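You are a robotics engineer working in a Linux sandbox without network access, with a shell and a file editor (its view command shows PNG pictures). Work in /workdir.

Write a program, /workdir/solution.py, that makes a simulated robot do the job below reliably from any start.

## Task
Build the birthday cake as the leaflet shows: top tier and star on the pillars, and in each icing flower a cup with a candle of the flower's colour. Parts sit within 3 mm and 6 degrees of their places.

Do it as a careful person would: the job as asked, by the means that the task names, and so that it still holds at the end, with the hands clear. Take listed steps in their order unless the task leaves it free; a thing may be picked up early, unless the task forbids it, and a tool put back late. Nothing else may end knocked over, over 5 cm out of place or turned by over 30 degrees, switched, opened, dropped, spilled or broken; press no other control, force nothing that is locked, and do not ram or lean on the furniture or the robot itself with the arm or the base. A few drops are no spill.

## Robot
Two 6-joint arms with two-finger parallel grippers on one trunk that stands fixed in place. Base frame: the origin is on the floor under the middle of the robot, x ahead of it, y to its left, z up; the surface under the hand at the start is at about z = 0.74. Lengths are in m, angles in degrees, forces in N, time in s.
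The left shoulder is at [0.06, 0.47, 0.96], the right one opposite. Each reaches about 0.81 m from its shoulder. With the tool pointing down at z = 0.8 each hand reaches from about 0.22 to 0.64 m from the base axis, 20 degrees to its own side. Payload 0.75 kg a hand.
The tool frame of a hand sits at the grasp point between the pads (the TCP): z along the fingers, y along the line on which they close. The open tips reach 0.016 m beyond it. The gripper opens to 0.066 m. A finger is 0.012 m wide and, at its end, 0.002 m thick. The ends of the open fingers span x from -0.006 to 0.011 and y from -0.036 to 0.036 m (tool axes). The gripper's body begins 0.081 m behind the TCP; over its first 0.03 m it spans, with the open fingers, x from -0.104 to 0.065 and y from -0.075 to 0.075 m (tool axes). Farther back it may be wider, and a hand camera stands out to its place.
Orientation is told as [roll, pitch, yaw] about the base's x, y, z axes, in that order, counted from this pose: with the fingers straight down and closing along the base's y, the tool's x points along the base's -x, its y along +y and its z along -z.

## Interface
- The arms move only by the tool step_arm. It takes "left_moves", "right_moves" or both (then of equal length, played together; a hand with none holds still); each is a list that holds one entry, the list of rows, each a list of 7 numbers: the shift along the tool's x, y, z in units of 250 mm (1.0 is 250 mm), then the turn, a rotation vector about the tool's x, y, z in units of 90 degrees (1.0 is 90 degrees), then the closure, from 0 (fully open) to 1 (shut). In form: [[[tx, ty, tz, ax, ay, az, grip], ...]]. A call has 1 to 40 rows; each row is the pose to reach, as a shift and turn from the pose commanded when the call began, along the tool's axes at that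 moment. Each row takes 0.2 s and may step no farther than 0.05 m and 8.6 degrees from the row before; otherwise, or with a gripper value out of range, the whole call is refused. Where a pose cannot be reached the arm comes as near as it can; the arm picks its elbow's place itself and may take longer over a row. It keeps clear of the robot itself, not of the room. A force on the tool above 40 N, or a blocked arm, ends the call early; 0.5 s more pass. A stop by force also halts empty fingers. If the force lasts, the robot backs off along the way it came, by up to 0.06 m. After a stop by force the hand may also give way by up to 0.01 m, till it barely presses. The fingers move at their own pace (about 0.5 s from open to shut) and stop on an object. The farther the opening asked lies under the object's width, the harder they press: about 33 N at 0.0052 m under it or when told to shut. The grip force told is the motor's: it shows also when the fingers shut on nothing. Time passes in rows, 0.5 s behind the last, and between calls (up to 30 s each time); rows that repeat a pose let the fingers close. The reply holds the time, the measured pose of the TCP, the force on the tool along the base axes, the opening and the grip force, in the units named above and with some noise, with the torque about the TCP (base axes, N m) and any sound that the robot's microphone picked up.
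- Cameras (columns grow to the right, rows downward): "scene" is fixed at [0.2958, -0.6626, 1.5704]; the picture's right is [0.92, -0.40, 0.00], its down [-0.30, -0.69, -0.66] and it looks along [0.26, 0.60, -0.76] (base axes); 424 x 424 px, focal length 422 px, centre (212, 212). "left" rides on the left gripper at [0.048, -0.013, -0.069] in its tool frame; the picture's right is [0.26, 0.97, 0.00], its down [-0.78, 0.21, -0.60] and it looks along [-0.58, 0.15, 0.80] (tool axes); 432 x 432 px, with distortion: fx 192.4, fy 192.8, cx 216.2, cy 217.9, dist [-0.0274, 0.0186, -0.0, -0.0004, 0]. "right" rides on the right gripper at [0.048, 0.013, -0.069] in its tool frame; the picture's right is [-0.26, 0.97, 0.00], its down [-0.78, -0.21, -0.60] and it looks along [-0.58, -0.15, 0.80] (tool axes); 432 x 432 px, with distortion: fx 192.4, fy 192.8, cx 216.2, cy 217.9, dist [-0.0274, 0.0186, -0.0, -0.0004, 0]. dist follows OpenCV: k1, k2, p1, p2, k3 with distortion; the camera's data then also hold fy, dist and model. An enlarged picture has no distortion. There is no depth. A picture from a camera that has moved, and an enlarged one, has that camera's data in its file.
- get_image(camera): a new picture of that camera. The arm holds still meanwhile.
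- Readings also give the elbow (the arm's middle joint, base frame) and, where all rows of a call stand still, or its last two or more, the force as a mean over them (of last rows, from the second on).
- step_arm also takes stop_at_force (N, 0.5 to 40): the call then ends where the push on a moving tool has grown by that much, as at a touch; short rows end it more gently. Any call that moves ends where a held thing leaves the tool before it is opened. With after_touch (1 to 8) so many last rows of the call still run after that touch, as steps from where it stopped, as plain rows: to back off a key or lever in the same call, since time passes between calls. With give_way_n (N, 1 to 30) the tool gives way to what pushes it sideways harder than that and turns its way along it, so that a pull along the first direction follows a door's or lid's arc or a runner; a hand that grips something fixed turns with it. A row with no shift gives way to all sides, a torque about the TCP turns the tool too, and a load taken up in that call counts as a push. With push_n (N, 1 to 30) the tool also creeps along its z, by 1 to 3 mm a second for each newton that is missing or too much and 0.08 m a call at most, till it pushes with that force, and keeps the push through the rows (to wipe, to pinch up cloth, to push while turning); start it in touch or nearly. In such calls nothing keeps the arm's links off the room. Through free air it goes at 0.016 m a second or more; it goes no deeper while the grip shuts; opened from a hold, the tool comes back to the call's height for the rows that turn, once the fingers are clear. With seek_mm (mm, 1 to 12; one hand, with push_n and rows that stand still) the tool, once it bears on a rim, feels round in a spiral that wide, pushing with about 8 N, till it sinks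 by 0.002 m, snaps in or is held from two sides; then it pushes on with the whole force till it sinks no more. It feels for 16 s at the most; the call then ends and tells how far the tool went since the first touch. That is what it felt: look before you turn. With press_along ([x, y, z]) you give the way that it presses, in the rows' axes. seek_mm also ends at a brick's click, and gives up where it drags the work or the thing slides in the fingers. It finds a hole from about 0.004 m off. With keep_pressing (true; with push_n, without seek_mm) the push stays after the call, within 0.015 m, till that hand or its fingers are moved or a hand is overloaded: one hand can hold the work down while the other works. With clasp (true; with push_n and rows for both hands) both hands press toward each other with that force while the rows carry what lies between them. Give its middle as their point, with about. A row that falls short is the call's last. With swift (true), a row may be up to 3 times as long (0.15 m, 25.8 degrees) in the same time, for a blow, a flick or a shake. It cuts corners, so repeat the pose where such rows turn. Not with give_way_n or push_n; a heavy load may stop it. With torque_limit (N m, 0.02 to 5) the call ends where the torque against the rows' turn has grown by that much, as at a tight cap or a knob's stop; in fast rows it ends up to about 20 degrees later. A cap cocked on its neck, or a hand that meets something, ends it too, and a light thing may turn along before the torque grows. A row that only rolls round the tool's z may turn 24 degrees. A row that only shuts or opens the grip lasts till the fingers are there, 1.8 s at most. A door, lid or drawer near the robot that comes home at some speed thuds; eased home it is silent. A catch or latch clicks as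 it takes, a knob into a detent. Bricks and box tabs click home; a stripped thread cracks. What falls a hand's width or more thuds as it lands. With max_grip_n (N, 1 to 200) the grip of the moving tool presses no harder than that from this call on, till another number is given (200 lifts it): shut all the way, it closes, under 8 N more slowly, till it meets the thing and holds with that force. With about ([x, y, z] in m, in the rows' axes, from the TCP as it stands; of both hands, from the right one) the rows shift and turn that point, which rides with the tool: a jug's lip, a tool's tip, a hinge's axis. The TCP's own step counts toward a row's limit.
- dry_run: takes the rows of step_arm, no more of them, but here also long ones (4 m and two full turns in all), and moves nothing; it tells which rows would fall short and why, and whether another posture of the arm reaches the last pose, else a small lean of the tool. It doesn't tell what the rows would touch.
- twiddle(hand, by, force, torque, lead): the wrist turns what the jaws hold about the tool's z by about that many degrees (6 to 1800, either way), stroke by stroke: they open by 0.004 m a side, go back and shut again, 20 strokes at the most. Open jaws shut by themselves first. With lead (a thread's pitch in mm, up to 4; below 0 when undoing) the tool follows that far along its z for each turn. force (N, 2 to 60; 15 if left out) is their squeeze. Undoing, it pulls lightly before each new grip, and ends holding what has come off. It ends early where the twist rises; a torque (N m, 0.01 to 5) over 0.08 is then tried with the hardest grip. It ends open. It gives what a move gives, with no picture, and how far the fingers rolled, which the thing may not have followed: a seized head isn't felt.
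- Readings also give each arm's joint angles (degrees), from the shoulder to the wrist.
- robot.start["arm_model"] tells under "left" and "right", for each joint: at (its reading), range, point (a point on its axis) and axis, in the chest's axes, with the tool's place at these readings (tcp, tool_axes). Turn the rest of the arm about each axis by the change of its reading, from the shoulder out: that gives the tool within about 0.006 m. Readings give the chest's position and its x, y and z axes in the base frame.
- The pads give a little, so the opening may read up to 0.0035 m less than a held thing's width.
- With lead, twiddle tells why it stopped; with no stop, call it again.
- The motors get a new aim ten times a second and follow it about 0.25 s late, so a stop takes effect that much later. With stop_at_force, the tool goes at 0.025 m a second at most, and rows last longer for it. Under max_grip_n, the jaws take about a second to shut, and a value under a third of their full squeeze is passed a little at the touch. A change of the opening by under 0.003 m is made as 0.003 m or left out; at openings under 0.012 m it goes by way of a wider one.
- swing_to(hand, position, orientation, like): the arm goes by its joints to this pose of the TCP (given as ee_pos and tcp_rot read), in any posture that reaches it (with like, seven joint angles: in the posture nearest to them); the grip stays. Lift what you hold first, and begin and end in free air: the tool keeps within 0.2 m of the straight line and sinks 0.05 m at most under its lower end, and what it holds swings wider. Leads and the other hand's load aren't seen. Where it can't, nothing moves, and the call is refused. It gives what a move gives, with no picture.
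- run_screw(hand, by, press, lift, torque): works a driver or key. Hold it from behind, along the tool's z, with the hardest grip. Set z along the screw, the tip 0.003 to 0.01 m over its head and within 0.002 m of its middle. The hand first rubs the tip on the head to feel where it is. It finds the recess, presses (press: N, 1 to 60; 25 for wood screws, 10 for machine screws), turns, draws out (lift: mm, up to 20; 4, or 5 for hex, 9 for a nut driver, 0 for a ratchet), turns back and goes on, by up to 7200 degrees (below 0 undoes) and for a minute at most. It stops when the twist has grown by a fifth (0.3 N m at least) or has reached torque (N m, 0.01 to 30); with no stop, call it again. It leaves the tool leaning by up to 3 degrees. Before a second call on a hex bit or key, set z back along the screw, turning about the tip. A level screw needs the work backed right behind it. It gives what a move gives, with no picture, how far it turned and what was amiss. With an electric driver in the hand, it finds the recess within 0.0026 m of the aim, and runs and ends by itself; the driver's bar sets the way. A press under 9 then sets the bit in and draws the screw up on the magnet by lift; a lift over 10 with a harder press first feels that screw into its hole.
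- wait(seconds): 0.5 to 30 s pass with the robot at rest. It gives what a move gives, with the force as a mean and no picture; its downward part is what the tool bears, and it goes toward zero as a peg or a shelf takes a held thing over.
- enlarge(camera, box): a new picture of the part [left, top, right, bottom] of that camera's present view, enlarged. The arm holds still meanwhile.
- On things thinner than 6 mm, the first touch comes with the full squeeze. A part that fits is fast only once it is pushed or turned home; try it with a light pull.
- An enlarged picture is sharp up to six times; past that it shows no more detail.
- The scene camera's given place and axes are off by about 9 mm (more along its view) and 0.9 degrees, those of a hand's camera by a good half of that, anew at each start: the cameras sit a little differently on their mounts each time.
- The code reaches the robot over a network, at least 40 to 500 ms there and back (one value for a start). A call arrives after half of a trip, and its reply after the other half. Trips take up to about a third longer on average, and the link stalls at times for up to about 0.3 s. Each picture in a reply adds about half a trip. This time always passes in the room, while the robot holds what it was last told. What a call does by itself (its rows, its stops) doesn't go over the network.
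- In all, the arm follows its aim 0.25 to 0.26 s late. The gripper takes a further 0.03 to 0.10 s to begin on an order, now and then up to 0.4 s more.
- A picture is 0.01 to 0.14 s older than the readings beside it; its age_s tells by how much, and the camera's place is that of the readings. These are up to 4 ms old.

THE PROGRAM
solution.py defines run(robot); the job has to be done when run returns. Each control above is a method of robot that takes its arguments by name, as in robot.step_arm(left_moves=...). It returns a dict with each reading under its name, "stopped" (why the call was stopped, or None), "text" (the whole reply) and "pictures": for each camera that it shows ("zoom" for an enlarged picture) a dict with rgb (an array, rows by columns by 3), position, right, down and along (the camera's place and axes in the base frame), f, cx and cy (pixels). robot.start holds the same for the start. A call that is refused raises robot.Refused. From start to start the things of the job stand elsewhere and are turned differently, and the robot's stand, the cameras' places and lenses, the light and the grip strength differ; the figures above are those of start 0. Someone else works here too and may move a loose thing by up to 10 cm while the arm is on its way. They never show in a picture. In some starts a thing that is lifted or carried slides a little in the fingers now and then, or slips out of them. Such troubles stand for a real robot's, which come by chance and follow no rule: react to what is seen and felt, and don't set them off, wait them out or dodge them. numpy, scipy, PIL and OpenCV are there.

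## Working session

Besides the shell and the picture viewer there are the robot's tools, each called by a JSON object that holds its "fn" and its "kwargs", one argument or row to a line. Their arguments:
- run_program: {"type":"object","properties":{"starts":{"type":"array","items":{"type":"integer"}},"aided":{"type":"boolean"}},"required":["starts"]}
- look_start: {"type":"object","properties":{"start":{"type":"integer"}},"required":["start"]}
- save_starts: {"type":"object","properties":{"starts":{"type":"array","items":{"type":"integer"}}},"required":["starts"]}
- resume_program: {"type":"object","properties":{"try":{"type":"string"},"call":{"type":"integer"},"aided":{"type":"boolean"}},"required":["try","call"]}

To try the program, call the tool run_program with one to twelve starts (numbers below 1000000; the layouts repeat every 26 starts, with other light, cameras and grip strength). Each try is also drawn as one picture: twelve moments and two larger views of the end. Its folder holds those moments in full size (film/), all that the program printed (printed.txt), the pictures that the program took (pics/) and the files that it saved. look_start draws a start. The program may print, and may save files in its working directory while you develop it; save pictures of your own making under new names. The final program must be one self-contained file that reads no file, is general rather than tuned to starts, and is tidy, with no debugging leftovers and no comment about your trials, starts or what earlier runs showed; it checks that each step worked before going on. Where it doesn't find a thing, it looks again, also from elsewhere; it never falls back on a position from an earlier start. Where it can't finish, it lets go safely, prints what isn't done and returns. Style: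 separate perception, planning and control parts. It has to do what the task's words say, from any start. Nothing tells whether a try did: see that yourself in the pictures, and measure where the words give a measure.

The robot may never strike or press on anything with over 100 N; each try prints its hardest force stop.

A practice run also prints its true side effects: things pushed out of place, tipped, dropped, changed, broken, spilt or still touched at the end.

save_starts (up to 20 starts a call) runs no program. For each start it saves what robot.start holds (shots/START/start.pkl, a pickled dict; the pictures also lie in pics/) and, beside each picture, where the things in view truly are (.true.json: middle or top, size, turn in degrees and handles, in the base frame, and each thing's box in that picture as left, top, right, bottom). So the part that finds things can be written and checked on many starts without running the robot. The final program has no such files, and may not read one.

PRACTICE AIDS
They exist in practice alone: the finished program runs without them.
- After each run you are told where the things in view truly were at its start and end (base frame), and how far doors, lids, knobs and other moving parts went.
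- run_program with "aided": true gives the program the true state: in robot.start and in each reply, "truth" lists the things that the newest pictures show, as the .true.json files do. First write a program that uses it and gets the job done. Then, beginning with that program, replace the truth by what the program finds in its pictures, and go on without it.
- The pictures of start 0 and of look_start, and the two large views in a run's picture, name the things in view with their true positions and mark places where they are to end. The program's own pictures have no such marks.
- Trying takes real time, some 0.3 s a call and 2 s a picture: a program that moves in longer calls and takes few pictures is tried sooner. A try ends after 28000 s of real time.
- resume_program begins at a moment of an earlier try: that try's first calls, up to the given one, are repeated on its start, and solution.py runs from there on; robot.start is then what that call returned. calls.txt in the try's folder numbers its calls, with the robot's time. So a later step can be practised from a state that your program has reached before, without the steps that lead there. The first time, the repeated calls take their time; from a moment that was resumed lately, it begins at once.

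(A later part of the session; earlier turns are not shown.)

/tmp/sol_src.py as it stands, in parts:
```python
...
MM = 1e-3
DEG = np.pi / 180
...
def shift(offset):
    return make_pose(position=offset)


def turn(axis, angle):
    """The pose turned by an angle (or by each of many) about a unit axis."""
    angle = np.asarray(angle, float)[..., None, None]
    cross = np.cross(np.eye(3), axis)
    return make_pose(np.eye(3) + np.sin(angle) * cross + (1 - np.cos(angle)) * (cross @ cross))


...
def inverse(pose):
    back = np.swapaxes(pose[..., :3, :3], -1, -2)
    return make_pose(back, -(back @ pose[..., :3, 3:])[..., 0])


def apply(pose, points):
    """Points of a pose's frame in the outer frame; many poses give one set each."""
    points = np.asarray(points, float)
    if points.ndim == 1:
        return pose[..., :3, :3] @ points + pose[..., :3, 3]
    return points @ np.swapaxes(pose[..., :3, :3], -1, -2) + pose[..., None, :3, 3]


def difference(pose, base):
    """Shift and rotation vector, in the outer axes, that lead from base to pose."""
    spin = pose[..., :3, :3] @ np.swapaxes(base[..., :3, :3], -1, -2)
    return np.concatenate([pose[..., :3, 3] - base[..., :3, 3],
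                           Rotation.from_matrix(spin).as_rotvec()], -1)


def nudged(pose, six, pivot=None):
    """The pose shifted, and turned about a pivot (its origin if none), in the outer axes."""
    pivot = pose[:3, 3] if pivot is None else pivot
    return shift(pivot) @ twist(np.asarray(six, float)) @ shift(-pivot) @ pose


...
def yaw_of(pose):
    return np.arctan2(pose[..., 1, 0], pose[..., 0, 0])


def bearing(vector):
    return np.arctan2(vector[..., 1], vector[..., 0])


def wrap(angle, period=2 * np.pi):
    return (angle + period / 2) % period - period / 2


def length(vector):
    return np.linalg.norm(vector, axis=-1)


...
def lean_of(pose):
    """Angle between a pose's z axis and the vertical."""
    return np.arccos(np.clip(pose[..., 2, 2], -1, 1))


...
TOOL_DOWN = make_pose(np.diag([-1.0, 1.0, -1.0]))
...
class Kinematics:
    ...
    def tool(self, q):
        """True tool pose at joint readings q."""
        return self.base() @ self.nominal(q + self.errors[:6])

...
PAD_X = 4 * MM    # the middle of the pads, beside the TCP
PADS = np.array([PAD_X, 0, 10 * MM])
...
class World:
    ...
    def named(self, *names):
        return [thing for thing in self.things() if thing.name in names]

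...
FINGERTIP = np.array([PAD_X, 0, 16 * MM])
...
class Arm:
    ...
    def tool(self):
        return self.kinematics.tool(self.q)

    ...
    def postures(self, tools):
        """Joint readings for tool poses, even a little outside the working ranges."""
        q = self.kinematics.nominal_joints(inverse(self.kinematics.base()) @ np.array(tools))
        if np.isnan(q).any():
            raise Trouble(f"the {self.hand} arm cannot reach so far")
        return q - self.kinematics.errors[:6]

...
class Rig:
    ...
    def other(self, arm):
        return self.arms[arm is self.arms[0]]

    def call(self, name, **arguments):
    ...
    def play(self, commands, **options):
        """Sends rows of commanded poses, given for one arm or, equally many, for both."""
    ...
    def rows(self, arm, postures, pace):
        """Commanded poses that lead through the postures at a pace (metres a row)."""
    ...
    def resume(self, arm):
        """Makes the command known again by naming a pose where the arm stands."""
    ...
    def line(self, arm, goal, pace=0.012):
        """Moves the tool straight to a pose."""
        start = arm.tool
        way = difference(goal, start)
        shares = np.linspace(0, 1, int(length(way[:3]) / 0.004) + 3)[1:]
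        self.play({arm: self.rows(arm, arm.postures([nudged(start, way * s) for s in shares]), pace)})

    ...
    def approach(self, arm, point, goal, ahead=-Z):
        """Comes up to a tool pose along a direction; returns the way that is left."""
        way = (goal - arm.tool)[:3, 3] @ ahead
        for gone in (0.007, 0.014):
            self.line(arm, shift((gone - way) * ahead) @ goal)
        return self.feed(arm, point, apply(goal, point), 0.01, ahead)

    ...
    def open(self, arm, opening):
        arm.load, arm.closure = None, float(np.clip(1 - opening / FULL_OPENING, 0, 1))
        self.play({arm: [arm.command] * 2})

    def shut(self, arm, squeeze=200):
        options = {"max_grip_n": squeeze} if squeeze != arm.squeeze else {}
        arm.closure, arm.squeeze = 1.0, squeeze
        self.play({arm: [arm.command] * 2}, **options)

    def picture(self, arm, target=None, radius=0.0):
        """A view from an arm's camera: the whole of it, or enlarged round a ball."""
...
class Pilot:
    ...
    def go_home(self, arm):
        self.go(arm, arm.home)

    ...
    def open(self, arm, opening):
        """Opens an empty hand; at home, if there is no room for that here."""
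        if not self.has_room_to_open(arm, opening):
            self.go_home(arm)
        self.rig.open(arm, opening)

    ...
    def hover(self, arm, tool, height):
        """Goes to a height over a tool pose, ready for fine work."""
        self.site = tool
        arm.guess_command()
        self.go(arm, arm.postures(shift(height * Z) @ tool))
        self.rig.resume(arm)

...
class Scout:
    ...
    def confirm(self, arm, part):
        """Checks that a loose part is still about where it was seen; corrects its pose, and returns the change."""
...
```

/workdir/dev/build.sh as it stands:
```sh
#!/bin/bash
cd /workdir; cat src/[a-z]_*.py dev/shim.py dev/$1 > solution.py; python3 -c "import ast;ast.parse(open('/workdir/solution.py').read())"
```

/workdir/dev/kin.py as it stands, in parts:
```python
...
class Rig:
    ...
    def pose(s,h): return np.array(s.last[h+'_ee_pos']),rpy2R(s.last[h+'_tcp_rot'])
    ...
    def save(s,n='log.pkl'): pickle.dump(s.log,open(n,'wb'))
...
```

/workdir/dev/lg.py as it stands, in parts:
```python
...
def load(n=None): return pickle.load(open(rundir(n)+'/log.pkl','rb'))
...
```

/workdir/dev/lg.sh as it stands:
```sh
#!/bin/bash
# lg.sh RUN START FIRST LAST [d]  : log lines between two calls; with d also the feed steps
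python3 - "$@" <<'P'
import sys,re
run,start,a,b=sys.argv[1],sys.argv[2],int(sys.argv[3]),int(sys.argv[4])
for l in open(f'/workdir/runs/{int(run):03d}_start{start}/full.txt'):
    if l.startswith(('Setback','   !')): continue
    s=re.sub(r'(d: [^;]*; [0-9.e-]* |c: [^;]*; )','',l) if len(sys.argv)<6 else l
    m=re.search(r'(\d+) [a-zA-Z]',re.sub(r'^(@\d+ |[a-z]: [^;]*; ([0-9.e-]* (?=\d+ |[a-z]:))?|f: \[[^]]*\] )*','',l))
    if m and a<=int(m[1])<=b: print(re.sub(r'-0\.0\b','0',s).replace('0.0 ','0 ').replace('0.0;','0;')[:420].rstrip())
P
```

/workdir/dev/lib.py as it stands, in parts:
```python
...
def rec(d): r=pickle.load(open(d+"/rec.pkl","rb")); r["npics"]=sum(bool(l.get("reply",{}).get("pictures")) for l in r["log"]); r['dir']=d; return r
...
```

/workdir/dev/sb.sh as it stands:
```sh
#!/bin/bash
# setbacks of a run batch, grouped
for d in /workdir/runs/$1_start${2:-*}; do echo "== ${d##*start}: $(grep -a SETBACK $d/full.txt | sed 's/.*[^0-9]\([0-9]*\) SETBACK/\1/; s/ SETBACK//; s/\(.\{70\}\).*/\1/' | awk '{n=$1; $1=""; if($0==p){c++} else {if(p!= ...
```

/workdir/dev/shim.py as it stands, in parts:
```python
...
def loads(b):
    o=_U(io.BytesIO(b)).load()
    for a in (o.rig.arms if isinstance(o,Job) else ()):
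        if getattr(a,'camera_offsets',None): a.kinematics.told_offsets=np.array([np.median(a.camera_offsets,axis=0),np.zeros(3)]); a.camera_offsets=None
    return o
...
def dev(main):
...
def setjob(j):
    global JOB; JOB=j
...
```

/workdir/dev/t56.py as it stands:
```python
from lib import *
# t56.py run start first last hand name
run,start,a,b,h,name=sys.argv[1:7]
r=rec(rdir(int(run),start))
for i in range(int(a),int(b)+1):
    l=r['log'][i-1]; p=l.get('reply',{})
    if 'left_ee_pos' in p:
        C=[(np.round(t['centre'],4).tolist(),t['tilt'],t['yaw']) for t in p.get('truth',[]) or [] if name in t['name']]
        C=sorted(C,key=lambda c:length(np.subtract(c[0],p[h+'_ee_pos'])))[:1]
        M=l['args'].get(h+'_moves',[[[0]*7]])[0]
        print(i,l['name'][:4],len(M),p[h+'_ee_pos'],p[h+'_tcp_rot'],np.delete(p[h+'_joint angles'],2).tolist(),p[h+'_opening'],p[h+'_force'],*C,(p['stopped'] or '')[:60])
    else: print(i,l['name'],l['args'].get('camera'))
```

```bash
cd /workdir; dev/sb.sh 040 56; dev/lg.sh 40 56 0 2000 | grep -a "TRANSFER.*cup\|SETBACK" | head -20 | cut -c1-150; cat > dev/x18.py <<'E'
def main(robot):
    r=pickle.load(open(f'/workdir/runs/{RUN}/rec.pkl','rb')); job=loads([m for m in r['marks'] if m[1]=='move' and m[0]==CALL][-1][2]); job.rig.robot=robot; setjob(job)
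    rig,w=job.rig,job.world; arm=rig.arms[0]; part=min((p for p in w.loose if p.name=='cup' and lean_of(p.pose)<.3),key=lambda p:length(p.centre-NEAR)); board=min(w.named('board'),key=lambda b:length(b.centre-part.centre))
    print('#',part.centre,apply(inverse(board.pose),part.pose[:3,3]),yaw_of(board.pose)/DEG)
    def cup():
        rig.picture(arm); t=min((t for t in robot.truth if 'cup' in t['name']),key=lambda t:length(t['centre']-part.centre))
        return t['centre'],t['tilt'],t['yaw'],round(13.6*np.cos(t['tilt']*DEG).item()-(t['centre'][2]-.7597)*1000,1)
    def F(): return next((l['reply']['left_force']) for l in robot.log[::-1] if 'left_force' in l['reply'])
    job.pilot.go_home(rig.arms[1]); rig.open(arm,30*MM)
    d=apply(turn(Z,yaw_of(board.pose)+HEADING*DEG),X); yaw=wrap(bearing(d)-np.pi/2,np.pi); axis=np.cross(Z,d); off=None
    grasp=turn(Z,yaw)@TOOL_DOWN@shift(-PAD_X*X-16*MM*Z)
    job.pilot.hover(arm,shift(part.pose[:3,3])@grasp,part.kind.rise); job.scout.confirm(arm,part); off=part.pose[:3,3]-cup()[0]; level=part.pose[2,3]
    for k,(amp,h0,lever) in enumerate(STROKES):
      try:
        c=cup(); th=c[1]*DEG; o=np.r_[(c[0]+off)[:2],level]-d*8*MM*np.sin(th)
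        goal=shift(o+h0*MM*Z)@grasp
        rig.line(arm,shift(0.032*Z)@goal)
        left=rig.approach(arm,PADS,goal); rig.shut(arm); c=cup(); print('\n#',k,len(robot.log),(difference(arm.tool,goal)[:3]/MM).round(1),round(arm.held_down/MM,1),arm.opening,F(),c); start=arm.tool
        pivot=apply(arm.tool,FINGERTIP)*[1,1,0]+level*Z+lever*MM*d
        for a0,a1 in((0,amp/2),(amp/2,amp)):
            poses=[nudged(start,np.r_[0,0,0,axis*a*DEG],pivot) for a in np.linspace(a0,a1,5)[1:]]
            rig.play({arm:rig.rows(arm,arm.postures(poses),0.02)}); print('#   tilted',(difference(arm.tool,poses[-1])[:3]/MM).round(1),round(arm.held_down/MM,1),arm.opening,F(),cup() if a0 else '')
      except Trouble as e: print('#',e); rig.resume(arm)
      rig.open(arm,30*MM); rig.line(arm,arm.tool@shift(-0.03*Z)); c=cup(); print('# after',len(robot.log),c)
      if c[1]>20: break
    for n in range(9): rig.call('wait',seconds=8); print('#',cup())
STROKES=[(32,2,8)]*3; HEADING=-90; RUN,CALL,NEAR='033_start49',368,[.479,.282,.76]
run=dev(main)
E
dev/build.sh x18.py
```

```text
== 56: 417 a cup sticks in its hole x4;531 a cup could not be taken;826 the cake could not be pushed;1095 a candle is no longer where it was x2;1411 the left camera cannot be brought to look there x38
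@397 397 TRANSFER right cup 470.8 95.3 759.6; cup 589.9 -275.9 821.5; 0.26 0
417 SETBACK a cup sticks in its hole
@417 417 TRANSFER right cup 473.4 95.1 759.7; cup 589.9 -275.9 821.5; 0.29 0
439 SETBACK a cup sticks in its hole
@439 439 TRANSFER right cup 471.5 92.9 759.5; cup 589.9 -275.9 821.5; 0.29 0
457 SETBACK a cup sticks in its hole
@457 457 TRANSFER right cup 504.9 91.5 756.8; cup 589.9 -275.9 821.5; 0.56 0
475 SETBACK a cup sticks in its hole
@475 475 TRANSFER right cup 491.8 82.6 760.4; cup 589.9 -275.9 821.5; 0.53 0
@518 518 TRANSFER left cup 373.7 48.5 746.3; HAND 417.8 -12.6 1025.9; 0.61 1
531 SETBACK a cup could not be taken
@578 578 TRANSFER right cup 426.0 45.3 1026.8; cup 525.6 -180.6 821.5; 0.14 0
@608 608 TRANSFER left cup 501.4 338.0 747.4; HAND 417.8 -12.6 1025.9; 0.62 1
@647 647 TRANSFER right cup 413.1 -15.5 1030; cup 530.9 -246.4 821.0; 0.38 0
@671 671 TRANSFER left cup 705.7 270.4 745.0; HAND 410.3 -9.4 1014.7; 1.61 2
@708 708 TRANSFER right cup 411.0 -12.4 1014.5; cup 582.6 -143.0 821.7; 0.67 0
826 SETBACK the cake could not be pushed
@855 855 TRANSFER left cup 336.8 261.6 753.4; HAND 504.9 -78.4 1023.7; 1.84 1
@891 891 TRANSFER right cup 503.0 -74.5 1026.9; cup 537.9 -118.8 822.1; 1.33 0
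1095 SETBACK a candle is no longer where it was
```

{"fn": "resume_program", "kwargs": {
  "try": "033_start49",
  "call": 368,
  "aided": true
}}

```text
start 49: the program ran to its end; ended at 649 s after 41 calls; force stops 1, the hardest at 40 N; side effects: none; picture: runs/063_start49/film.png
truly, at the start (base frame, m): iced birthday cake middle [0.537, 0.003, 0.781], turned -150.0 degrees; spiked pillar middle [0.463, -0.226, 0.789], turned -89.0 degrees; spiked pillar middle [0.523, -0.225, 0.789], turned -89.0 degrees; spiked pillar middle [0.463, -0.281, 0.789], turned -89.0 degrees; spiked pillar middle [0.523, -0.28, 0.789], turned -89.0 degrees; separator plate middle [0.638, -0.253, 0.774], turned -89.0 degrees; small top tier middle [0.52, -0.357, 0.784], turned -89.0 degrees; gold star topper middle [0.67, -0.353, 0.774], turned -89.0 degrees; pink striped candle middle [0.562, 0.356, 0.773], turned -85.0 degrees; candle cup middle [0.685, 0.367, 0.747], turned 163.0 degrees; blue striped candle middle [0.633, 0.296, 0.773], turned -85.0 degrees; candle cup middle [0.437, 0.407, 0.747], turned 107.0 degrees; yellow striped candle middle [0.573, 0.226, 0.773], turned -85.0 degrees; candle cup middle [0.366, 0.263, 0.747], turned -130.0 degrees; pink striped candle middle [0.638, 0.232, 0.773], turned -85.0 degrees; candle cup middle [0.479, 0.281, 0.76], turned -95.0 degrees
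truly, at the end (base frame, m): iced birthday cake middle [0.537, 0.004, 0.781], turned -150.0 degrees; spiked pillar middle [0.547, 0.039, 0.832], turned 51.0 degrees; spiked pillar middle [0.573, -0.006, 0.832], turned 51.0 degrees; spiked pillar middle [0.527, -0.032, 0.832], turned 118.0 degrees; spiked pillar middle [0.502, 0.013, 0.832], turned 89.0 degrees; separator plate middle [0.638, -0.253, 0.774], turned -89.0 degrees; small top tier middle [0.519, -0.357, 0.784], turned -89.0 degrees; gold star topper middle [0.669, -0.353, 0.774], turned -89.0 degrees; candle cup middle [0.437, 0.407, 0.747], turned 107.0 degrees; yellow striped candle middle [0.579, 0.22, 0.773], turned -86.0 degrees; candle cup middle [0.366, 0.263, 0.747], turned -130.0 degrees; candle cup middle [0.49, 0.275, 0.76], turned -99.0 degrees; blue striped candle middle [0.573, 0.285, 0.773], turned -95.0 degrees; pink candle board middle [0.538, 0.282, 0.75], turned -84.0 degrees; pink pillar board middle [0.569, -0.295, 0.75], turned -89.0 degrees
# ([0.49, 0.275, 0.76], 9, -99.0, 13.1)
# ([0.49, 0.275, 0.76], 9, -99.0, 13.1)
# ([0.49, 0.275, 0.76], 9, -99.0, 13.1)
# ([0.49, 0.275, 0.76], 9, -99.0, 13.1)
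# ([0.49, 0.275, 0.76], 9, -99.0, 13.1)

calls 41 pics 14 sim 649 real 52 in calls 51
```

```bash
cd /workdir; grep -a "^#\|Error" runs/063_start49/full.txt | cut -c1-200
```

```text
# [0.484 0.278 0.759] [-0.003  0.054 -0.001] 94.08157058129011
# 0 17 [-0.4  0.9 -1. ] -0.0 0.0128 [-1.5, 1.5, 1.9] ([0.478, 0.281, 0.76], 1, -100.0, 13.3)
#   tilted [ 0.3 -0.7 -1.1] 1.9 0.0131 [-18.7, 7.7, 0.3] 
# the arm was stopped: stopped in row 3 (left hand): the force on the tool passed its limit at 40 N (the readings are from after the stop); the commanded pose is now the measured one
# after 23 ([0.487, 0.275, 0.762], 26, -101.0, 9.9)
# ([0.491, 0.275, 0.761], 13, -103.0, 12.0)
# ([0.49, 0.275, 0.76], 9, -99.0, 13.1)
# ([0.49, 0.275, 0.76], 9, -99.0, 13.1)
# ([0.49, 0.275, 0.76], 9, -99.0, 13.1)
# ([0.49, 0.275, 0.76], 9, -99.0, 13.1)
# ([0.49, 0.275, 0.76], 9, -99.0, 13.1)
# ([0.49, 0.275, 0.76], 9, -99.0, 13.1)
# ([0.49, 0.275, 0.76], 9, -99.0, 13.1)
# ([0.49, 0.275, 0.76], 9, -99.0, 13.1)
```

```bash
cd /workdir; sed -i "s/^STROKES=.*/STROKES=[(32,2,8)]*3; HEADING=90; RUN,CALL,NEAR='040_start56',397,[.471,.095,.76]/; s/job.pilot.go_home(rig.arms\[1\]); rig.open/job.pilot.go_home(rig.arms[1]); job.pilot.go_home(arm); rig.open/" dev/x18.py; dev/build.sh x18.py
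```

```text
(no output)
```

{"fn": "resume_program", "kwargs": {
  "try": "040_start56",
  "call": 397,
  "aided": true
}}

```text
start 56: the program ran to its end; ended at 677 s after 42 calls; force stops 0; side effects: none; picture: runs/064_start56/film.png
truly, at the start (base frame, m): iced birthday cake middle [0.587, -0.216, 0.781], turned 94.0 degrees; spiked pillar middle [0.453, -0.406, 0.789], turned -91.0 degrees; spiked pillar middle [0.513, -0.407, 0.789], turned -91.0 degrees; spiked pillar middle [0.452, -0.461, 0.789], turned -91.0 degrees; spiked pillar middle [0.512, -0.462, 0.789], turned -91.0 degrees; separator plate middle [0.627, -0.438, 0.774], turned -91.0 degrees; small top tier middle [0.507, -0.539, 0.784], turned -91.0 degrees; gold star topper middle [0.657, -0.538, 0.774], turned -91.0 degrees; candle cup middle [0.346, 0.255, 0.755], turned -125.0 degrees; pink striped candle middle [0.58, 0.215, 0.773], turned -90.0 degrees; candle cup middle [0.378, 0.044, 0.747], turned 135.0 degrees; blue striped candle middle [0.645, 0.15, 0.773], turned -90.0 degrees; candle cup middle [0.713, 0.262, 0.747], turned -25.0 degrees; yellow striped candle middle [0.58, 0.085, 0.773], turned -90.0 degrees; candle cup middle [0.509, 0.33, 0.747], turned 20.0 degrees; pink striped candle middle [0.645, 0.085, 0.773], turned -90.0 degrees
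truly, at the end (base frame, m): iced birthday cake middle [0.587, -0.216, 0.781], turned 94.0 degrees; spiked pillar middle [0.611, -0.188, 0.832], turned -27.0 degrees; spiked pillar middle [0.614, -0.241, 0.832], turned 73.0 degrees; spiked pillar middle [0.563, -0.243, 0.832], turned 168.0 degrees; spiked pillar middle [0.559, -0.192, 0.832], turned -31.0 degrees; separator plate middle [0.627, -0.438, 0.774], turned -91.0 degrees; small top tier middle [0.507, -0.539, 0.784], turned -91.0 degrees; gold star topper middle [0.657, -0.538, 0.774], turned -91.0 degrees; candle cup middle [0.346, 0.255, 0.755], turned -125.0 degrees; pink striped candle middle [0.581, 0.215, 0.773], turned -90.0 degrees; candle cup middle [0.378, 0.044, 0.747], turned 135.0 degrees; blue striped candle middle [0.647, 0.151, 0.773], turned -94.0 degrees; yellow striped candle middle [0.583, 0.085, 0.773], turned -91.0 degrees; pink striped candle middle [0.647, 0.086, 0.773], turned -94.0 degrees; candle cup middle [0.475, 0.088, 0.76], turned 16.0 degrees; blue striped candle middle [0.582, 0.15, 0.773], turned -90.0 degrees
4, 0.747], 86, 135.0, 13.6)
# ([0.378, 0.044, 0.747], 86, 135.0, 13.6)
# ([0.378, 0.044, 0.747], 86, 135.0, 13.6)
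# ([0.378, 0.044, 0.747], 86, 135.0, 13.6)
# ([0.378, 0.044, 0.747], 86, 135.0, 13.6)

calls 42 pics 15 sim 677 real 85 in calls 83
```

```bash
cd /workdir; grep -a "^#\|Error" runs/064_start56/full.txt | cut -c1-200
```

```text
# [0.471 0.095 0.76 ] [-0.061  0.07   0.   ] 90.50386871144563
# 0 18 [-1.4 -1.4 -2. ] 0.0 0.0133 [5.1, -9.4, 3.7] ([0.378, 0.044, 0.747], 86, 135.0, 13.6)
#   tilted [ 0.6 -0.   0.1] -0.9 0.0148 [11.8, -13.1, 0.2] 
#   tilted [-0.7  0.4  0.2] 0.9 0.0141 [8.0, -11.1, -1.7] ([0.378, 0.044, 0.747], 86, 135.0, 13.6)
# after 24 ([0.378, 0.044, 0.747], 86, 135.0, 13.6)
# ([0.378, 0.044, 0.747], 86, 135.0, 13.6)
# ([0.378, 0.044, 0.747], 86, 135.0, 13.6)
# ([0.378, 0.044, 0.747], 86, 135.0, 13.6)
# ([0.378, 0.044, 0.747], 86, 135.0, 13.6)
# ([0.378, 0.044, 0.747], 86, 135.0, 13.6)
# ([0.378, 0.044, 0.747], 86, 135.0, 13.6)
# ([0.378, 0.044, 0.747], 86, 135.0, 13.6)
# ([0.378, 0.044, 0.747], 86, 135.0, 13.6)
# ([0.378, 0.044, 0.747], 86, 135.0, 13.6)
```

```bash
cd /workdir; sed -i "s/        rig.picture(arm); t=min/        rig.picture(arm,part.centre,0.04); t=min/; s/for n in range(9): rig.call('wait',seconds=8)/for n in range(5): rig.call('wait',seconds=8)/; s/t=min((t for t in robot.truth if 'cup' in t\['name'\]),key=lambda t:length(t\['centre'\]-part.centre))/t=min((t for t in robot.truth if 'cup' in t['name']),key=lambda t:length(t['centre']-part.centre),default=dict(centre=[.468,.092,.76],tilt=-1,yaw=0))/" dev/x18.py; dev/build.sh x18.py
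```

```text
(no output)
```

{"fn": "resume_program", "kwargs": {
  "try": "040_start56",
  "call": 397,
  "aided": true
}}

```text
start 56: the program ran to its end; ended at 637 s after 28 calls; force stops 1, the hardest at 40 N; side effects: none; picture: runs/065_start56/film.png
truly, at the start (base frame, m): iced birthday cake middle [0.587, -0.216, 0.781], turned 94.0 degrees; spiked pillar middle [0.453, -0.406, 0.789], turned -91.0 degrees; spiked pillar middle [0.513, -0.407, 0.789], turned -91.0 degrees; spiked pillar middle [0.452, -0.461, 0.789], turned -91.0 degrees; spiked pillar middle [0.512, -0.462, 0.789], turned -91.0 degrees; separator plate middle [0.627, -0.438, 0.774], turned -91.0 degrees; small top tier middle [0.507, -0.539, 0.784], turned -91.0 degrees; gold star topper middle [0.657, -0.538, 0.774], turned -91.0 degrees; candle cup middle [0.346, 0.255, 0.755], turned -125.0 degrees; pink striped candle middle [0.58, 0.215, 0.773], turned -90.0 degrees; candle cup middle [0.378, 0.044, 0.747], turned 135.0 degrees; blue striped candle middle [0.645, 0.15, 0.773], turned -90.0 degrees; candle cup middle [0.713, 0.262, 0.747], turned -25.0 degrees; yellow striped candle middle [0.58, 0.085, 0.773], turned -90.0 degrees; candle cup middle [0.509, 0.33, 0.747], turned 20.0 degrees; pink striped candle middle [0.645, 0.085, 0.773], turned -90.0 degrees
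truly, at the end (base frame, m): iced birthday cake middle [0.587, -0.216, 0.781], turned 94.0 degrees; spiked pillar middle [0.611, -0.188, 0.832], turned -27.0 degrees; spiked pillar middle [0.614, -0.241, 0.832], turned 73.0 degrees; spiked pillar middle [0.563, -0.243, 0.832], turned 168.0 degrees; spiked pillar middle [0.559, -0.192, 0.832], turned -31.0 degrees; separator plate middle [0.627, -0.438, 0.774], turned -91.0 degrees; small top tier middle [0.507, -0.539, 0.784], turned -91.0 degrees; gold star topper middle [0.657, -0.538, 0.774], turned -91.0 degrees; candle cup middle [0.346, 0.255, 0.755], turned -125.0 degrees; candle cup middle [0.378, 0.044, 0.747], turned 135.0 degrees; blue striped candle middle [0.649, 0.149, 0.773], turned -89.0 degrees; yellow striped candle middle [0.585, 0.083, 0.773], turned -90.0 degrees; candle cup middle [0.509, 0.33, 0.747], turned 20.0 degrees; pink striped candle middle [0.65, 0.084, 0.773], turned -89.0 degrees; candle cup middle [0.481, 0.085, 0.759], turned -14.0 degrees; blue striped candle middle [0.584, 0.148, 0.773], turned -89.0 degrees
4, 0.747], 86, 135.0, 13.6)
# ([0.378, 0.044, 0.747], 86, 135.0, 13.6)
# ([0.378, 0.044, 0.747], 86, 135.0, 13.6)
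# ([0.378, 0.044, 0.747], 86, 135.0, 13.6)
# ([0.378, 0.044, 0.747], 86, 135.0, 13.6)

calls 28 pics 9 sim 637 real 48 in calls 47
```

```bash
cd /workdir; grep -a "^#\|Error" runs/065_start56/full.txt | cut -c1-200;  python3 - <<'E'
from PIL import Image
import glob
f=sorted(glob.glob('runs/065_start56/pics/*_zoom.png'))[1:]
f=f[:8]+f[-2:]
I=Image.new('RGB',(1500,600))
for i,p in enumerate(f): I.paste(Image.open(p).resize((300,300)),(300*(i%5),300*(i//5)))
I.save('pics/o.png')
E
```

```text
# [0.471 0.095 0.76 ] [-0.061  0.07   0.   ] 90.50386871144563
# the arm was stopped: stopped in row 1 (left hand): the force on the tool passed its limit at 40 N (the readings are from after the stop); the commanded pose is now the measured one
# after 18 ([0.378, 0.044, 0.747], 86, 135.0, 13.6)
# ([0.378, 0.044, 0.747], 86, 135.0, 13.6)
# ([0.378, 0.044, 0.747], 86, 135.0, 13.6)
# ([0.378, 0.044, 0.747], 86, 135.0, 13.6)
# ([0.378, 0.044, 0.747], 86, 135.0, 13.6)
# ([0.378, 0.044, 0.747], 86, 135.0, 13.6)
```

View /workdir/pics/o.png

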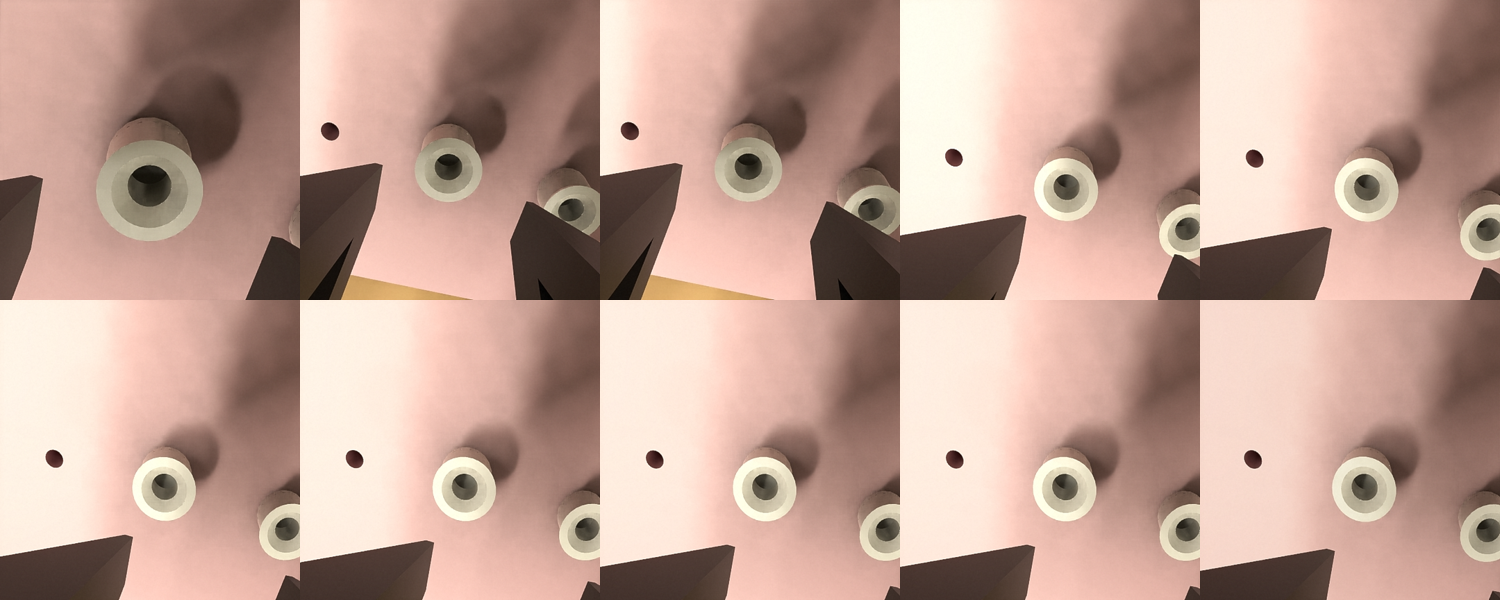

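```bash
cd /workdir; python3 dev/t56.py 65 56 12 18 left cup 2>&1 | cut -c1-200; cat > dev/x18.py <<'E'
def main(robot):
    r=pickle.load(open(f'/workdir/runs/{RUN}/rec.pkl','rb')); job=loads([m for m in r['marks'] if m[1]=='move' and m[0]==CALL][-1][2]); job.rig.robot=robot; setjob(job)
    rig,w=job.rig,job.world; arm=rig.arms[HAND]; part=min((p for p in w.loose if p.name=='cup' and lean_of(p.pose)<.3),key=lambda p:length(p.centre-NEAR)); board=min(w.named('board'),key=lambda b:length(b.centre-part.centre))
    def F(): return next((l['reply'][arm.hand+'_force']) for l in robot.log[::-1] if 'left_force' in l['reply'])
    job.pilot.go_home(rig.other(arm)); job.pilot.go_home(arm); rig.open(arm,26*MM)
    d=apply(turn(Z,yaw_of(board.pose)+HEADING*DEG),X); yaw=wrap(bearing(d)-np.pi/2,np.pi); axis=np.cross(Z,d)
    grasp=turn(Z,yaw)@TOOL_DOWN@shift(-PAD_X*X-16*MM*Z)
    job.pilot.hover(arm,shift(part.pose[:3,3])@grasp,part.kind.rise); job.scout.confirm(arm,part); o=part.pose[:3,3]; level=o[2]; amp,h0,lever=32,2.5,8
    try:
        goal=shift(o+h0*MM*Z)@grasp
        left=rig.approach(arm,PADS,goal); rig.shut(arm); print('\n#',len(robot.log),(difference(arm.tool,goal)[:3]/MM).round(1),round(arm.held_down/MM,1),arm.opening,F()); start=arm.tool
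        pivot=apply(arm.tool,FINGERTIP)*[1,1,0]+level*Z+lever*MM*d
        for a0,a1 in((0,amp/2),(amp/2,amp)):
            poses=[shift(1.5*MM*Z)@nudged(start,np.r_[0,0,0,axis*a*DEG],pivot) for a in np.linspace(a0,a1,5)[1:]]
            rig.play({arm:rig.rows(arm,arm.postures(poses),0.02)}); print('#   tilted',(difference(arm.tool,poses[-1])[:3]/MM).round(1),round(arm.held_down/MM,1),arm.opening,F())
    except Trouble as e: print('#',e); rig.resume(arm)
    rig.open(arm,26*MM); rig.line(arm,arm.tool@shift(-0.03*Z))
    for n in range(10): rig.picture(arm,o,0.045); rig.call('wait',seconds=6)
HAND=1; HEADING=90; RUN,CALL,NEAR='040_start56',397,[.471,.095,.76]
run=dev(main)
E
dev/build.sh x18.py; cat > dev/zooms.py <<'E'
from PIL import Image
import glob,sys
f=sorted(glob.glob(f'/workdir/runs/{sys.argv[1]}_*/pics/*_zoom.png'),key=lambda p:int(p.split('/')[-1].split('_')[0]))[-int(sys.argv[2]):]
I=Image.new('RGB',(1250,250*((len(f)+4)//5)))
for i,p in enumerate(f): I.paste(Image.open(p).resize((250,250)),(250*(i%5),250*(i//5)))
I.save('/workdir/pics/o.png')
E
```

```text
12 step 1 [0.4824, 0.0763, 0.7945] [-0.5, -4.8, -86.5] [41.7, 55.1, 52.2, 4.0, 69.7, -46.1] 0.03 [-19.4, 17.2, 2.8] ([0.378, 0.044, 0.747], 86, 135.0) 
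13 step 2 [0.4852, 0.0747, 0.7944] [0.2, -5.6, -86.7] [41.6, 55.1, 52.4, 4.1, 68.6, -46.5] 0.03 [8.7, -8.1, 6.3] ([0.378, 0.044, 0.747], 86, 135.0) 
14 step 2 [0.4861, 0.0749, 0.7943] [0.4, -5.4, -86.8] [41.6, 55.2, 52.1, 3.8, 68.7, -46.4] 0.016 [15.7, -13.0, 3.4] ([0.378, 0.044, 0.747], 86, 135.0) stopped in row 1 (left hand): the force on the to
15 swin 1 [0.4859, 0.0751, 0.7944] [0.3, -5.4, -86.7] [41.6, 55.1, 52.2, 3.8, 68.7, -46.4] 0.016 [-3.3, 4.8, 0.3] ([0.378, 0.044, 0.747], 86, 135.0) 
16 step 2 [0.4861, 0.0751, 0.7948] [0.4, -5.4, -86.7] [41.6, 55.1, 52.2, 3.8, 68.7, -46.4] 0.03 [0.4, -0.6, -0.7] ([0.378, 0.044, 0.747], 86, 135.0) 
17 step 4 [0.4854, 0.0759, 0.8256] [0.3, -5.5, -86.9] [41.5, 52.5, 51.2, 3.8, 72.3, -46.4] 0.03 [-2.0, 1.7, -8.1] ([0.378, 0.044, 0.747], 86, 135.0) 
18 enlarge left
```

{"fn": "resume_program", "kwargs": {
  "try": "040_start56",
  "call": 397
}}

```text
start 56: the program ran to its end; ended at 579 s after 3 calls; force stops 0; side effects: none; picture: runs/066_start56/film.png
truly, at the start (base frame, m): iced birthday cake middle [0.587, -0.216, 0.781], turned 94.0 degrees; spiked pillar middle [0.453, -0.406, 0.789], turned -91.0 degrees; spiked pillar middle [0.513, -0.407, 0.789], turned -91.0 degrees; spiked pillar middle [0.452, -0.461, 0.789], turned -91.0 degrees; spiked pillar middle [0.512, -0.462, 0.789], turned -91.0 degrees; separator plate middle [0.627, -0.438, 0.774], turned -91.0 degrees; small top tier middle [0.507, -0.539, 0.784], turned -91.0 degrees; gold star topper middle [0.657, -0.538, 0.774], turned -91.0 degrees; candle cup middle [0.346, 0.255, 0.755], turned -125.0 degrees; pink striped candle middle [0.58, 0.215, 0.773], turned -90.0 degrees; candle cup middle [0.378, 0.044, 0.747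], turned 135.0 degrees; blue striped candle middle [0.645, 0.15, 0.773], turned -90.0 degrees; candle cup middle [0.713, 0.262, 0.747], turned -25.0 degrees; yellow striped candle middle [0.58, 0.085, 0.773], turned -90.0 degrees; candle cup middle [0.509, 0.33, 0.747], turned 20.0 degrees; pink striped candle middle [0.645, 0.085, 0.773], turned -90.0 degrees
truly, at the end (base frame, m): iced birthday cake middle [0.587, -0.216, 0.781], turned 94.0 degrees; spiked pillar middle [0.611, -0.188, 0.832], turned -27.0 degrees; spiked pillar middle [0.614, -0.241, 0.832], turned 73.0 degrees; spiked pillar middle [0.563, -0.243, 0.832], turned 168.0 degrees; spiked pillar middle [0.559, -0.192, 0.832], turned -31.0 degrees; separator plate middle [0.627, -0.438, 0.774], turned -91.0 degrees; small top tier middle [0.507, -0.539, 0.784], turned -91.0 degrees; gold star topper middle [0.657, -0.538, 0.774], turned -91.0 degrees; candle cup middle [0.346, 0.255, 0.755], turned -125.0 degrees; pink striped candle middle [0.58, 0.215, 0.773], turned -90.0 degrees; candle cup middle [0.378, 0.044, 0.747], turned 135.0 degrees; blue striped candle middle [0.645, 0.15, 0.773], turned -90.0 degrees; yellow striped candle middle [0.58, 0.085, 0.773], turned -90.0 degrees; candle cup middle [0.509, 0.33, 0.747], turned 20.0 degrees; pink striped candle middle [0.645, 0.085, 0.773], turned -90.0 degrees; candle cup middle [0.476, 0.089, 0.76], turned -10.0 degrees
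Traceback (most recent call last):

calls 3 pics 0 sim 579 real 5 in calls 5
```

```bash
cd /workdir; grep -a "^#\|Error" runs/066_start56/full.txt | cut -c1-200;  python3 dev/zooms.py 066 10
```

```text
(no output)
```

View /workdir/pics/o.png

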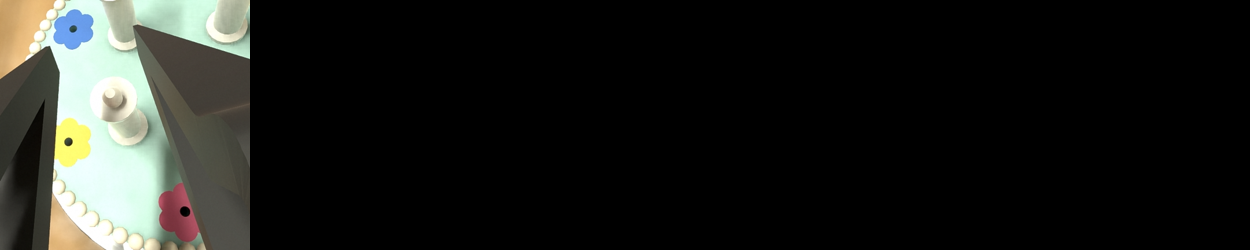

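```bash
cd /workdir; tail -3 runs/066_start56/full.txt; sed -i 's/^HAND=1/HAND=0/; s/26\*MM/23*MM/g' dev/x18.py; dev/build.sh x18.py
```

```text
    raise Trouble(f"the {self.hand} arm cannot reach so far")
<run_path>.Trouble: the right arm cannot reach so far
```

{"fn": "resume_program", "kwargs": {
  "try": "040_start56",
  "call": 397
}}

```text
start 56: the program ran to its end; ended at 662 s after 36 calls; force stops 0; side effects: none; picture: runs/067_start56/film.png
truly, at the start (base frame, m): iced birthday cake middle [0.587, -0.216, 0.781], turned 94.0 degrees; spiked pillar middle [0.453, -0.406, 0.789], turned -91.0 degrees; spiked pillar middle [0.513, -0.407, 0.789], turned -91.0 degrees; spiked pillar middle [0.452, -0.461, 0.789], turned -91.0 degrees; spiked pillar middle [0.512, -0.462, 0.789], turned -91.0 degrees; separator plate middle [0.627, -0.438, 0.774], turned -91.0 degrees; small top tier middle [0.507, -0.539, 0.784], turned -91.0 degrees; gold star topper middle [0.657, -0.538, 0.774], turned -91.0 degrees; candle cup middle [0.346, 0.255, 0.755], turned -125.0 degrees; pink striped candle middle [0.58, 0.215, 0.773], turned -90.0 degrees; candle cup middle [0.378, 0.044, 0.747], turned 135.0 degrees; blue striped candle middle [0.645, 0.15, 0.773], turned -90.0 degrees; candle cup middle [0.713, 0.262, 0.747], turned -25.0 degrees; yellow striped candle middle [0.58, 0.085, 0.773], turned -90.0 degrees; candle cup middle [0.509, 0.33, 0.747], turned 20.0 degrees; pink striped candle middle [0.645, 0.085, 0.773], turned -90.0 degrees
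truly, at the end (base frame, m): iced birthday cake middle [0.587, -0.216, 0.781], turned 94.0 degrees; spiked pillar middle [0.611, -0.188, 0.832], turned -27.0 degrees; spiked pillar middle [0.614, -0.241, 0.832], turned 73.0 degrees; spiked pillar middle [0.563, -0.243, 0.832], turned 168.0 degrees; spiked pillar middle [0.559, -0.192, 0.832], turned -31.0 degrees; separator plate middle [0.627, -0.438, 0.774], turned -91.0 degrees; small top tier middle [0.507, -0.539, 0.784], turned -91.0 degrees; gold star topper middle [0.657, -0.538, 0.774], turned -91.0 degrees; candle cup middle [0.346, 0.255, 0.755], turned -125.0 degrees; pink striped candle middle [0.581, 0.214, 0.773], turned -90.0 degrees; candle cup middle [0.378, 0.044, 0.747], turned 135.0 degrees; blue striped candle middle [0.645, 0.149, 0.773], turned -91.0 degrees; yellow striped candle middle [0.58, 0.085, 0.773], turned -91.0 degrees; candle cup middle [0.509, 0.33, 0.747], turned 20.0 degrees; pink striped candle middle [0.645, 0.084, 0.773], turned -91.0 degrees; candle cup middle [0.474, 0.089, 0.76], turned 9.0 degrees
# 12 [-0.3  0.5 -1.9] -1.1 0.0125 [14.2, -13.4, 9.0]
#   tilted [-1.4  1.1 -2. ] 0.2 0.0141 [15.1, -15.4, -7.2]
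#   tilted [-1.2  0.7 -0.9] 0.7 0.0163 [9.0, -12.5, -5.6]

calls 36 pics 11 sim 662 real 49 in calls 49
```

```bash
cd /workdir; grep -a "^#\|Error" runs/067_start56/full.txt | cut -c1-200;  python3 dev/zooms.py 067 10
```

```text
# 12 [-0.3  0.5 -1.9] -1.1 0.0125 [14.2, -13.4, 9.0]
#   tilted [-1.4  1.1 -2. ] 0.2 0.0141 [15.1, -15.4, -7.2]
#   tilted [-1.2  0.7 -0.9] 0.7 0.0163 [9.0, -12.5, -5.6]
```

View /workdir/pics/o.png

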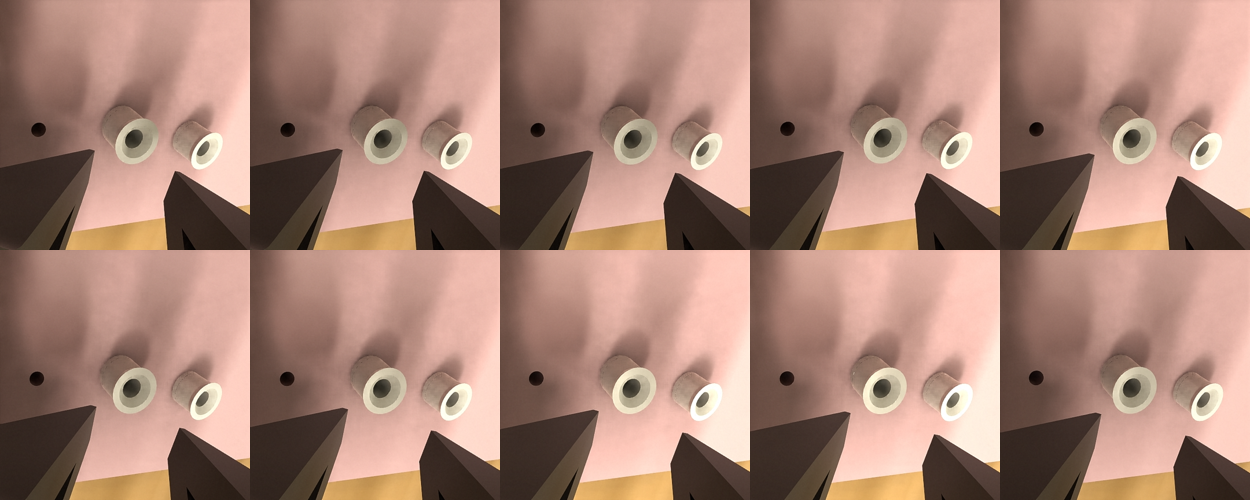

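```bash
cd /workdir; sed -i 's/amp,h0,lever=32,2.5,8/amp,h0,lever=32,5,6/' dev/x18.py; dev/build.sh x18.py
```

```text
(no output)
```

{"fn": "resume_program", "kwargs": {
  "try": "040_start56",
  "call": 397
}}

```text
start 56: the program ran to its end; ended at 662 s after 36 calls; force stops 0; side effects: none; picture: runs/068_start56/film.png
truly, at the start (base frame, m): iced birthday cake middle [0.587, -0.216, 0.781], turned 94.0 degrees; spiked pillar middle [0.453, -0.406, 0.789], turned -91.0 degrees; spiked pillar middle [0.513, -0.407, 0.789], turned -91.0 degrees; spiked pillar middle [0.452, -0.461, 0.789], turned -91.0 degrees; spiked pillar middle [0.512, -0.462, 0.789], turned -91.0 degrees; separator plate middle [0.627, -0.438, 0.774], turned -91.0 degrees; small top tier middle [0.507, -0.539, 0.784], turned -91.0 degrees; gold star topper middle [0.657, -0.538, 0.774], turned -91.0 degrees; candle cup middle [0.346, 0.255, 0.755], turned -125.0 degrees; pink striped candle middle [0.58, 0.215, 0.773], turned -90.0 degrees; candle cup middle [0.378, 0.044, 0.747], turned 135.0 degrees; blue striped candle middle [0.645, 0.15, 0.773], turned -90.0 degrees; candle cup middle [0.713, 0.262, 0.747], turned -25.0 degrees; yellow striped candle middle [0.58, 0.085, 0.773], turned -90.0 degrees; candle cup middle [0.509, 0.33, 0.747], turned 20.0 degrees; pink striped candle middle [0.645, 0.085, 0.773], turned -90.0 degrees
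truly, at the end (base frame, m): iced birthday cake middle [0.587, -0.216, 0.781], turned 94.0 degrees; spiked pillar middle [0.611, -0.188, 0.832], turned -27.0 degrees; spiked pillar middle [0.614, -0.241, 0.832], turned 73.0 degrees; spiked pillar middle [0.563, -0.243, 0.832], turned 168.0 degrees; spiked pillar middle [0.559, -0.192, 0.832], turned -31.0 degrees; separator plate middle [0.627, -0.438, 0.774], turned -91.0 degrees; small top tier middle [0.507, -0.539, 0.784], turned -91.0 degrees; gold star topper middle [0.657, -0.538, 0.774], turned -91.0 degrees; candle cup middle [0.346, 0.255, 0.755], turned -125.0 degrees; pink striped candle middle [0.579, 0.215, 0.773], turned -89.0 degrees; candle cup middle [0.378, 0.044, 0.747], turned 135.0 degrees; blue striped candle middle [0.644, 0.15, 0.773], turned -89.0 degrees; yellow striped candle middle [0.58, 0.085, 0.773], turned -89.0 degrees; candle cup middle [0.509, 0.33, 0.747], turned 20.0 degrees; pink striped candle middle [0.645, 0.085, 0.773], turned -89.0 degrees; candle cup middle [0.474, 0.088, 0.76], turned 26.0 degrees
# 12 [ 0.4  0.1 -0.2] -0.0 0.0141 [-20.6, 17.7, 3.6]
#   tilted [ 0.7  0.1 -2. ] 1.1 0.0148 [16.9, -16.8, -8.4]
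#   tilted [-0.3 -0.7  1.1] -0.8 0.0152 [11.2, -14.1, -6.0]

calls 36 pics 11 sim 662 real 48 in calls 48
```

```bash
cd /workdir; python3 dev/zooms.py 068 10
```

```text
(no output)
```

View /workdir/pics/o.png

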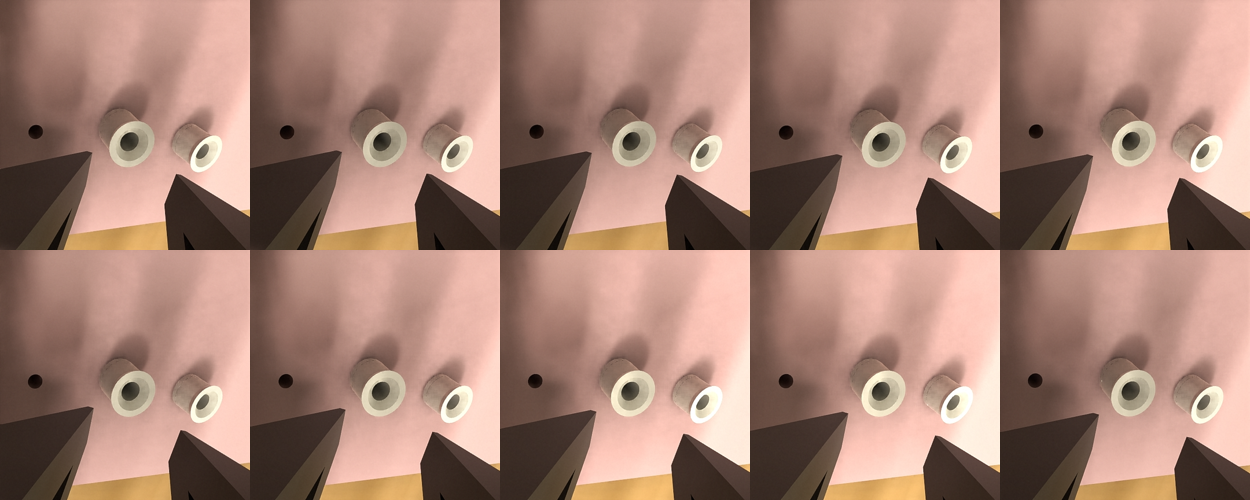

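```bash
cd /workdir; sed -i 's/amp,h0,lever=32,5,6/amp,h0,lever=32,3.5,7/; s/HEADING=90/HEADING=0/' dev/x18.py; dev/build.sh x18.py
```

```text
(no output)
```

{"fn": "resume_program", "kwargs": {
  "try": "040_start56",
  "call": 397
}}

```text
start 56: the program ran to its end; ended at 662 s after 36 calls; force stops 0; side effects: none; picture: runs/069_start56/film.png
truly, at the start (base frame, m): iced birthday cake middle [0.587, -0.216, 0.781], turned 94.0 degrees; spiked pillar middle [0.453, -0.406, 0.789], turned -91.0 degrees; spiked pillar middle [0.513, -0.407, 0.789], turned -91.0 degrees; spiked pillar middle [0.452, -0.461, 0.789], turned -91.0 degrees; spiked pillar middle [0.512, -0.462, 0.789], turned -91.0 degrees; separator plate middle [0.627, -0.438, 0.774], turned -91.0 degrees; small top tier middle [0.507, -0.539, 0.784], turned -91.0 degrees; gold star topper middle [0.657, -0.538, 0.774], turned -91.0 degrees; candle cup middle [0.346, 0.255, 0.755], turned -125.0 degrees; pink striped candle middle [0.58, 0.215, 0.773], turned -90.0 degrees; candle cup middle [0.378, 0.044, 0.747], turned 135.0 degrees; blue striped candle middle [0.645, 0.15, 0.773], turned -90.0 degrees; candle cup middle [0.713, 0.262, 0.747], turned -25.0 degrees; yellow striped candle middle [0.58, 0.085, 0.773], turned -90.0 degrees; candle cup middle [0.509, 0.33, 0.747], turned 20.0 degrees; pink striped candle middle [0.645, 0.085, 0.773], turned -90.0 degrees
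truly, at the end (base frame, m): iced birthday cake middle [0.587, -0.216, 0.781], turned 94.0 degrees; spiked pillar middle [0.611, -0.188, 0.832], turned -27.0 degrees; spiked pillar middle [0.614, -0.241, 0.832], turned 73.0 degrees; spiked pillar middle [0.563, -0.243, 0.832], turned 168.0 degrees; spiked pillar middle [0.559, -0.192, 0.832], turned -31.0 degrees; separator plate middle [0.627, -0.438, 0.774], turned -91.0 degrees; small top tier middle [0.507, -0.539, 0.784], turned -91.0 degrees; gold star topper middle [0.657, -0.538, 0.774], turned -91.0 degrees; candle cup middle [0.346, 0.255, 0.755], turned -125.0 degrees; pink striped candle middle [0.579, 0.215, 0.773], turned -90.0 degrees; candle cup middle [0.378, 0.044, 0.747], turned 135.0 degrees; blue striped candle middle [0.643, 0.15, 0.773], turned -91.0 degrees; yellow striped candle middle [0.577, 0.086, 0.773], turned -92.0 degrees; candle cup middle [0.509, 0.33, 0.747], turned 20.0 degrees; pink striped candle middle [0.642, 0.085, 0.773], turned -91.0 degrees; candle cup middle [0.472, 0.092, 0.761], turned -16.0 degrees
# 12 [ 0.6  0.3 -1.9] 0.0 0.0133 [-14.5, 15.6, 0.2]
#   tilted [-1.3  0.3 -2.5] 3.1 0.0156 [17.1, -15.8, -8.3]
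#   tilted [-0.9 -0.2 -1.2] 2.0 0.0182 [14.4, -10.7, -8.5]

calls 36 pics 11 sim 662 real 44 in calls 43
```

```bash
cd /workdir; python3 dev/zooms.py 069 10
```

```text
(no output)
```

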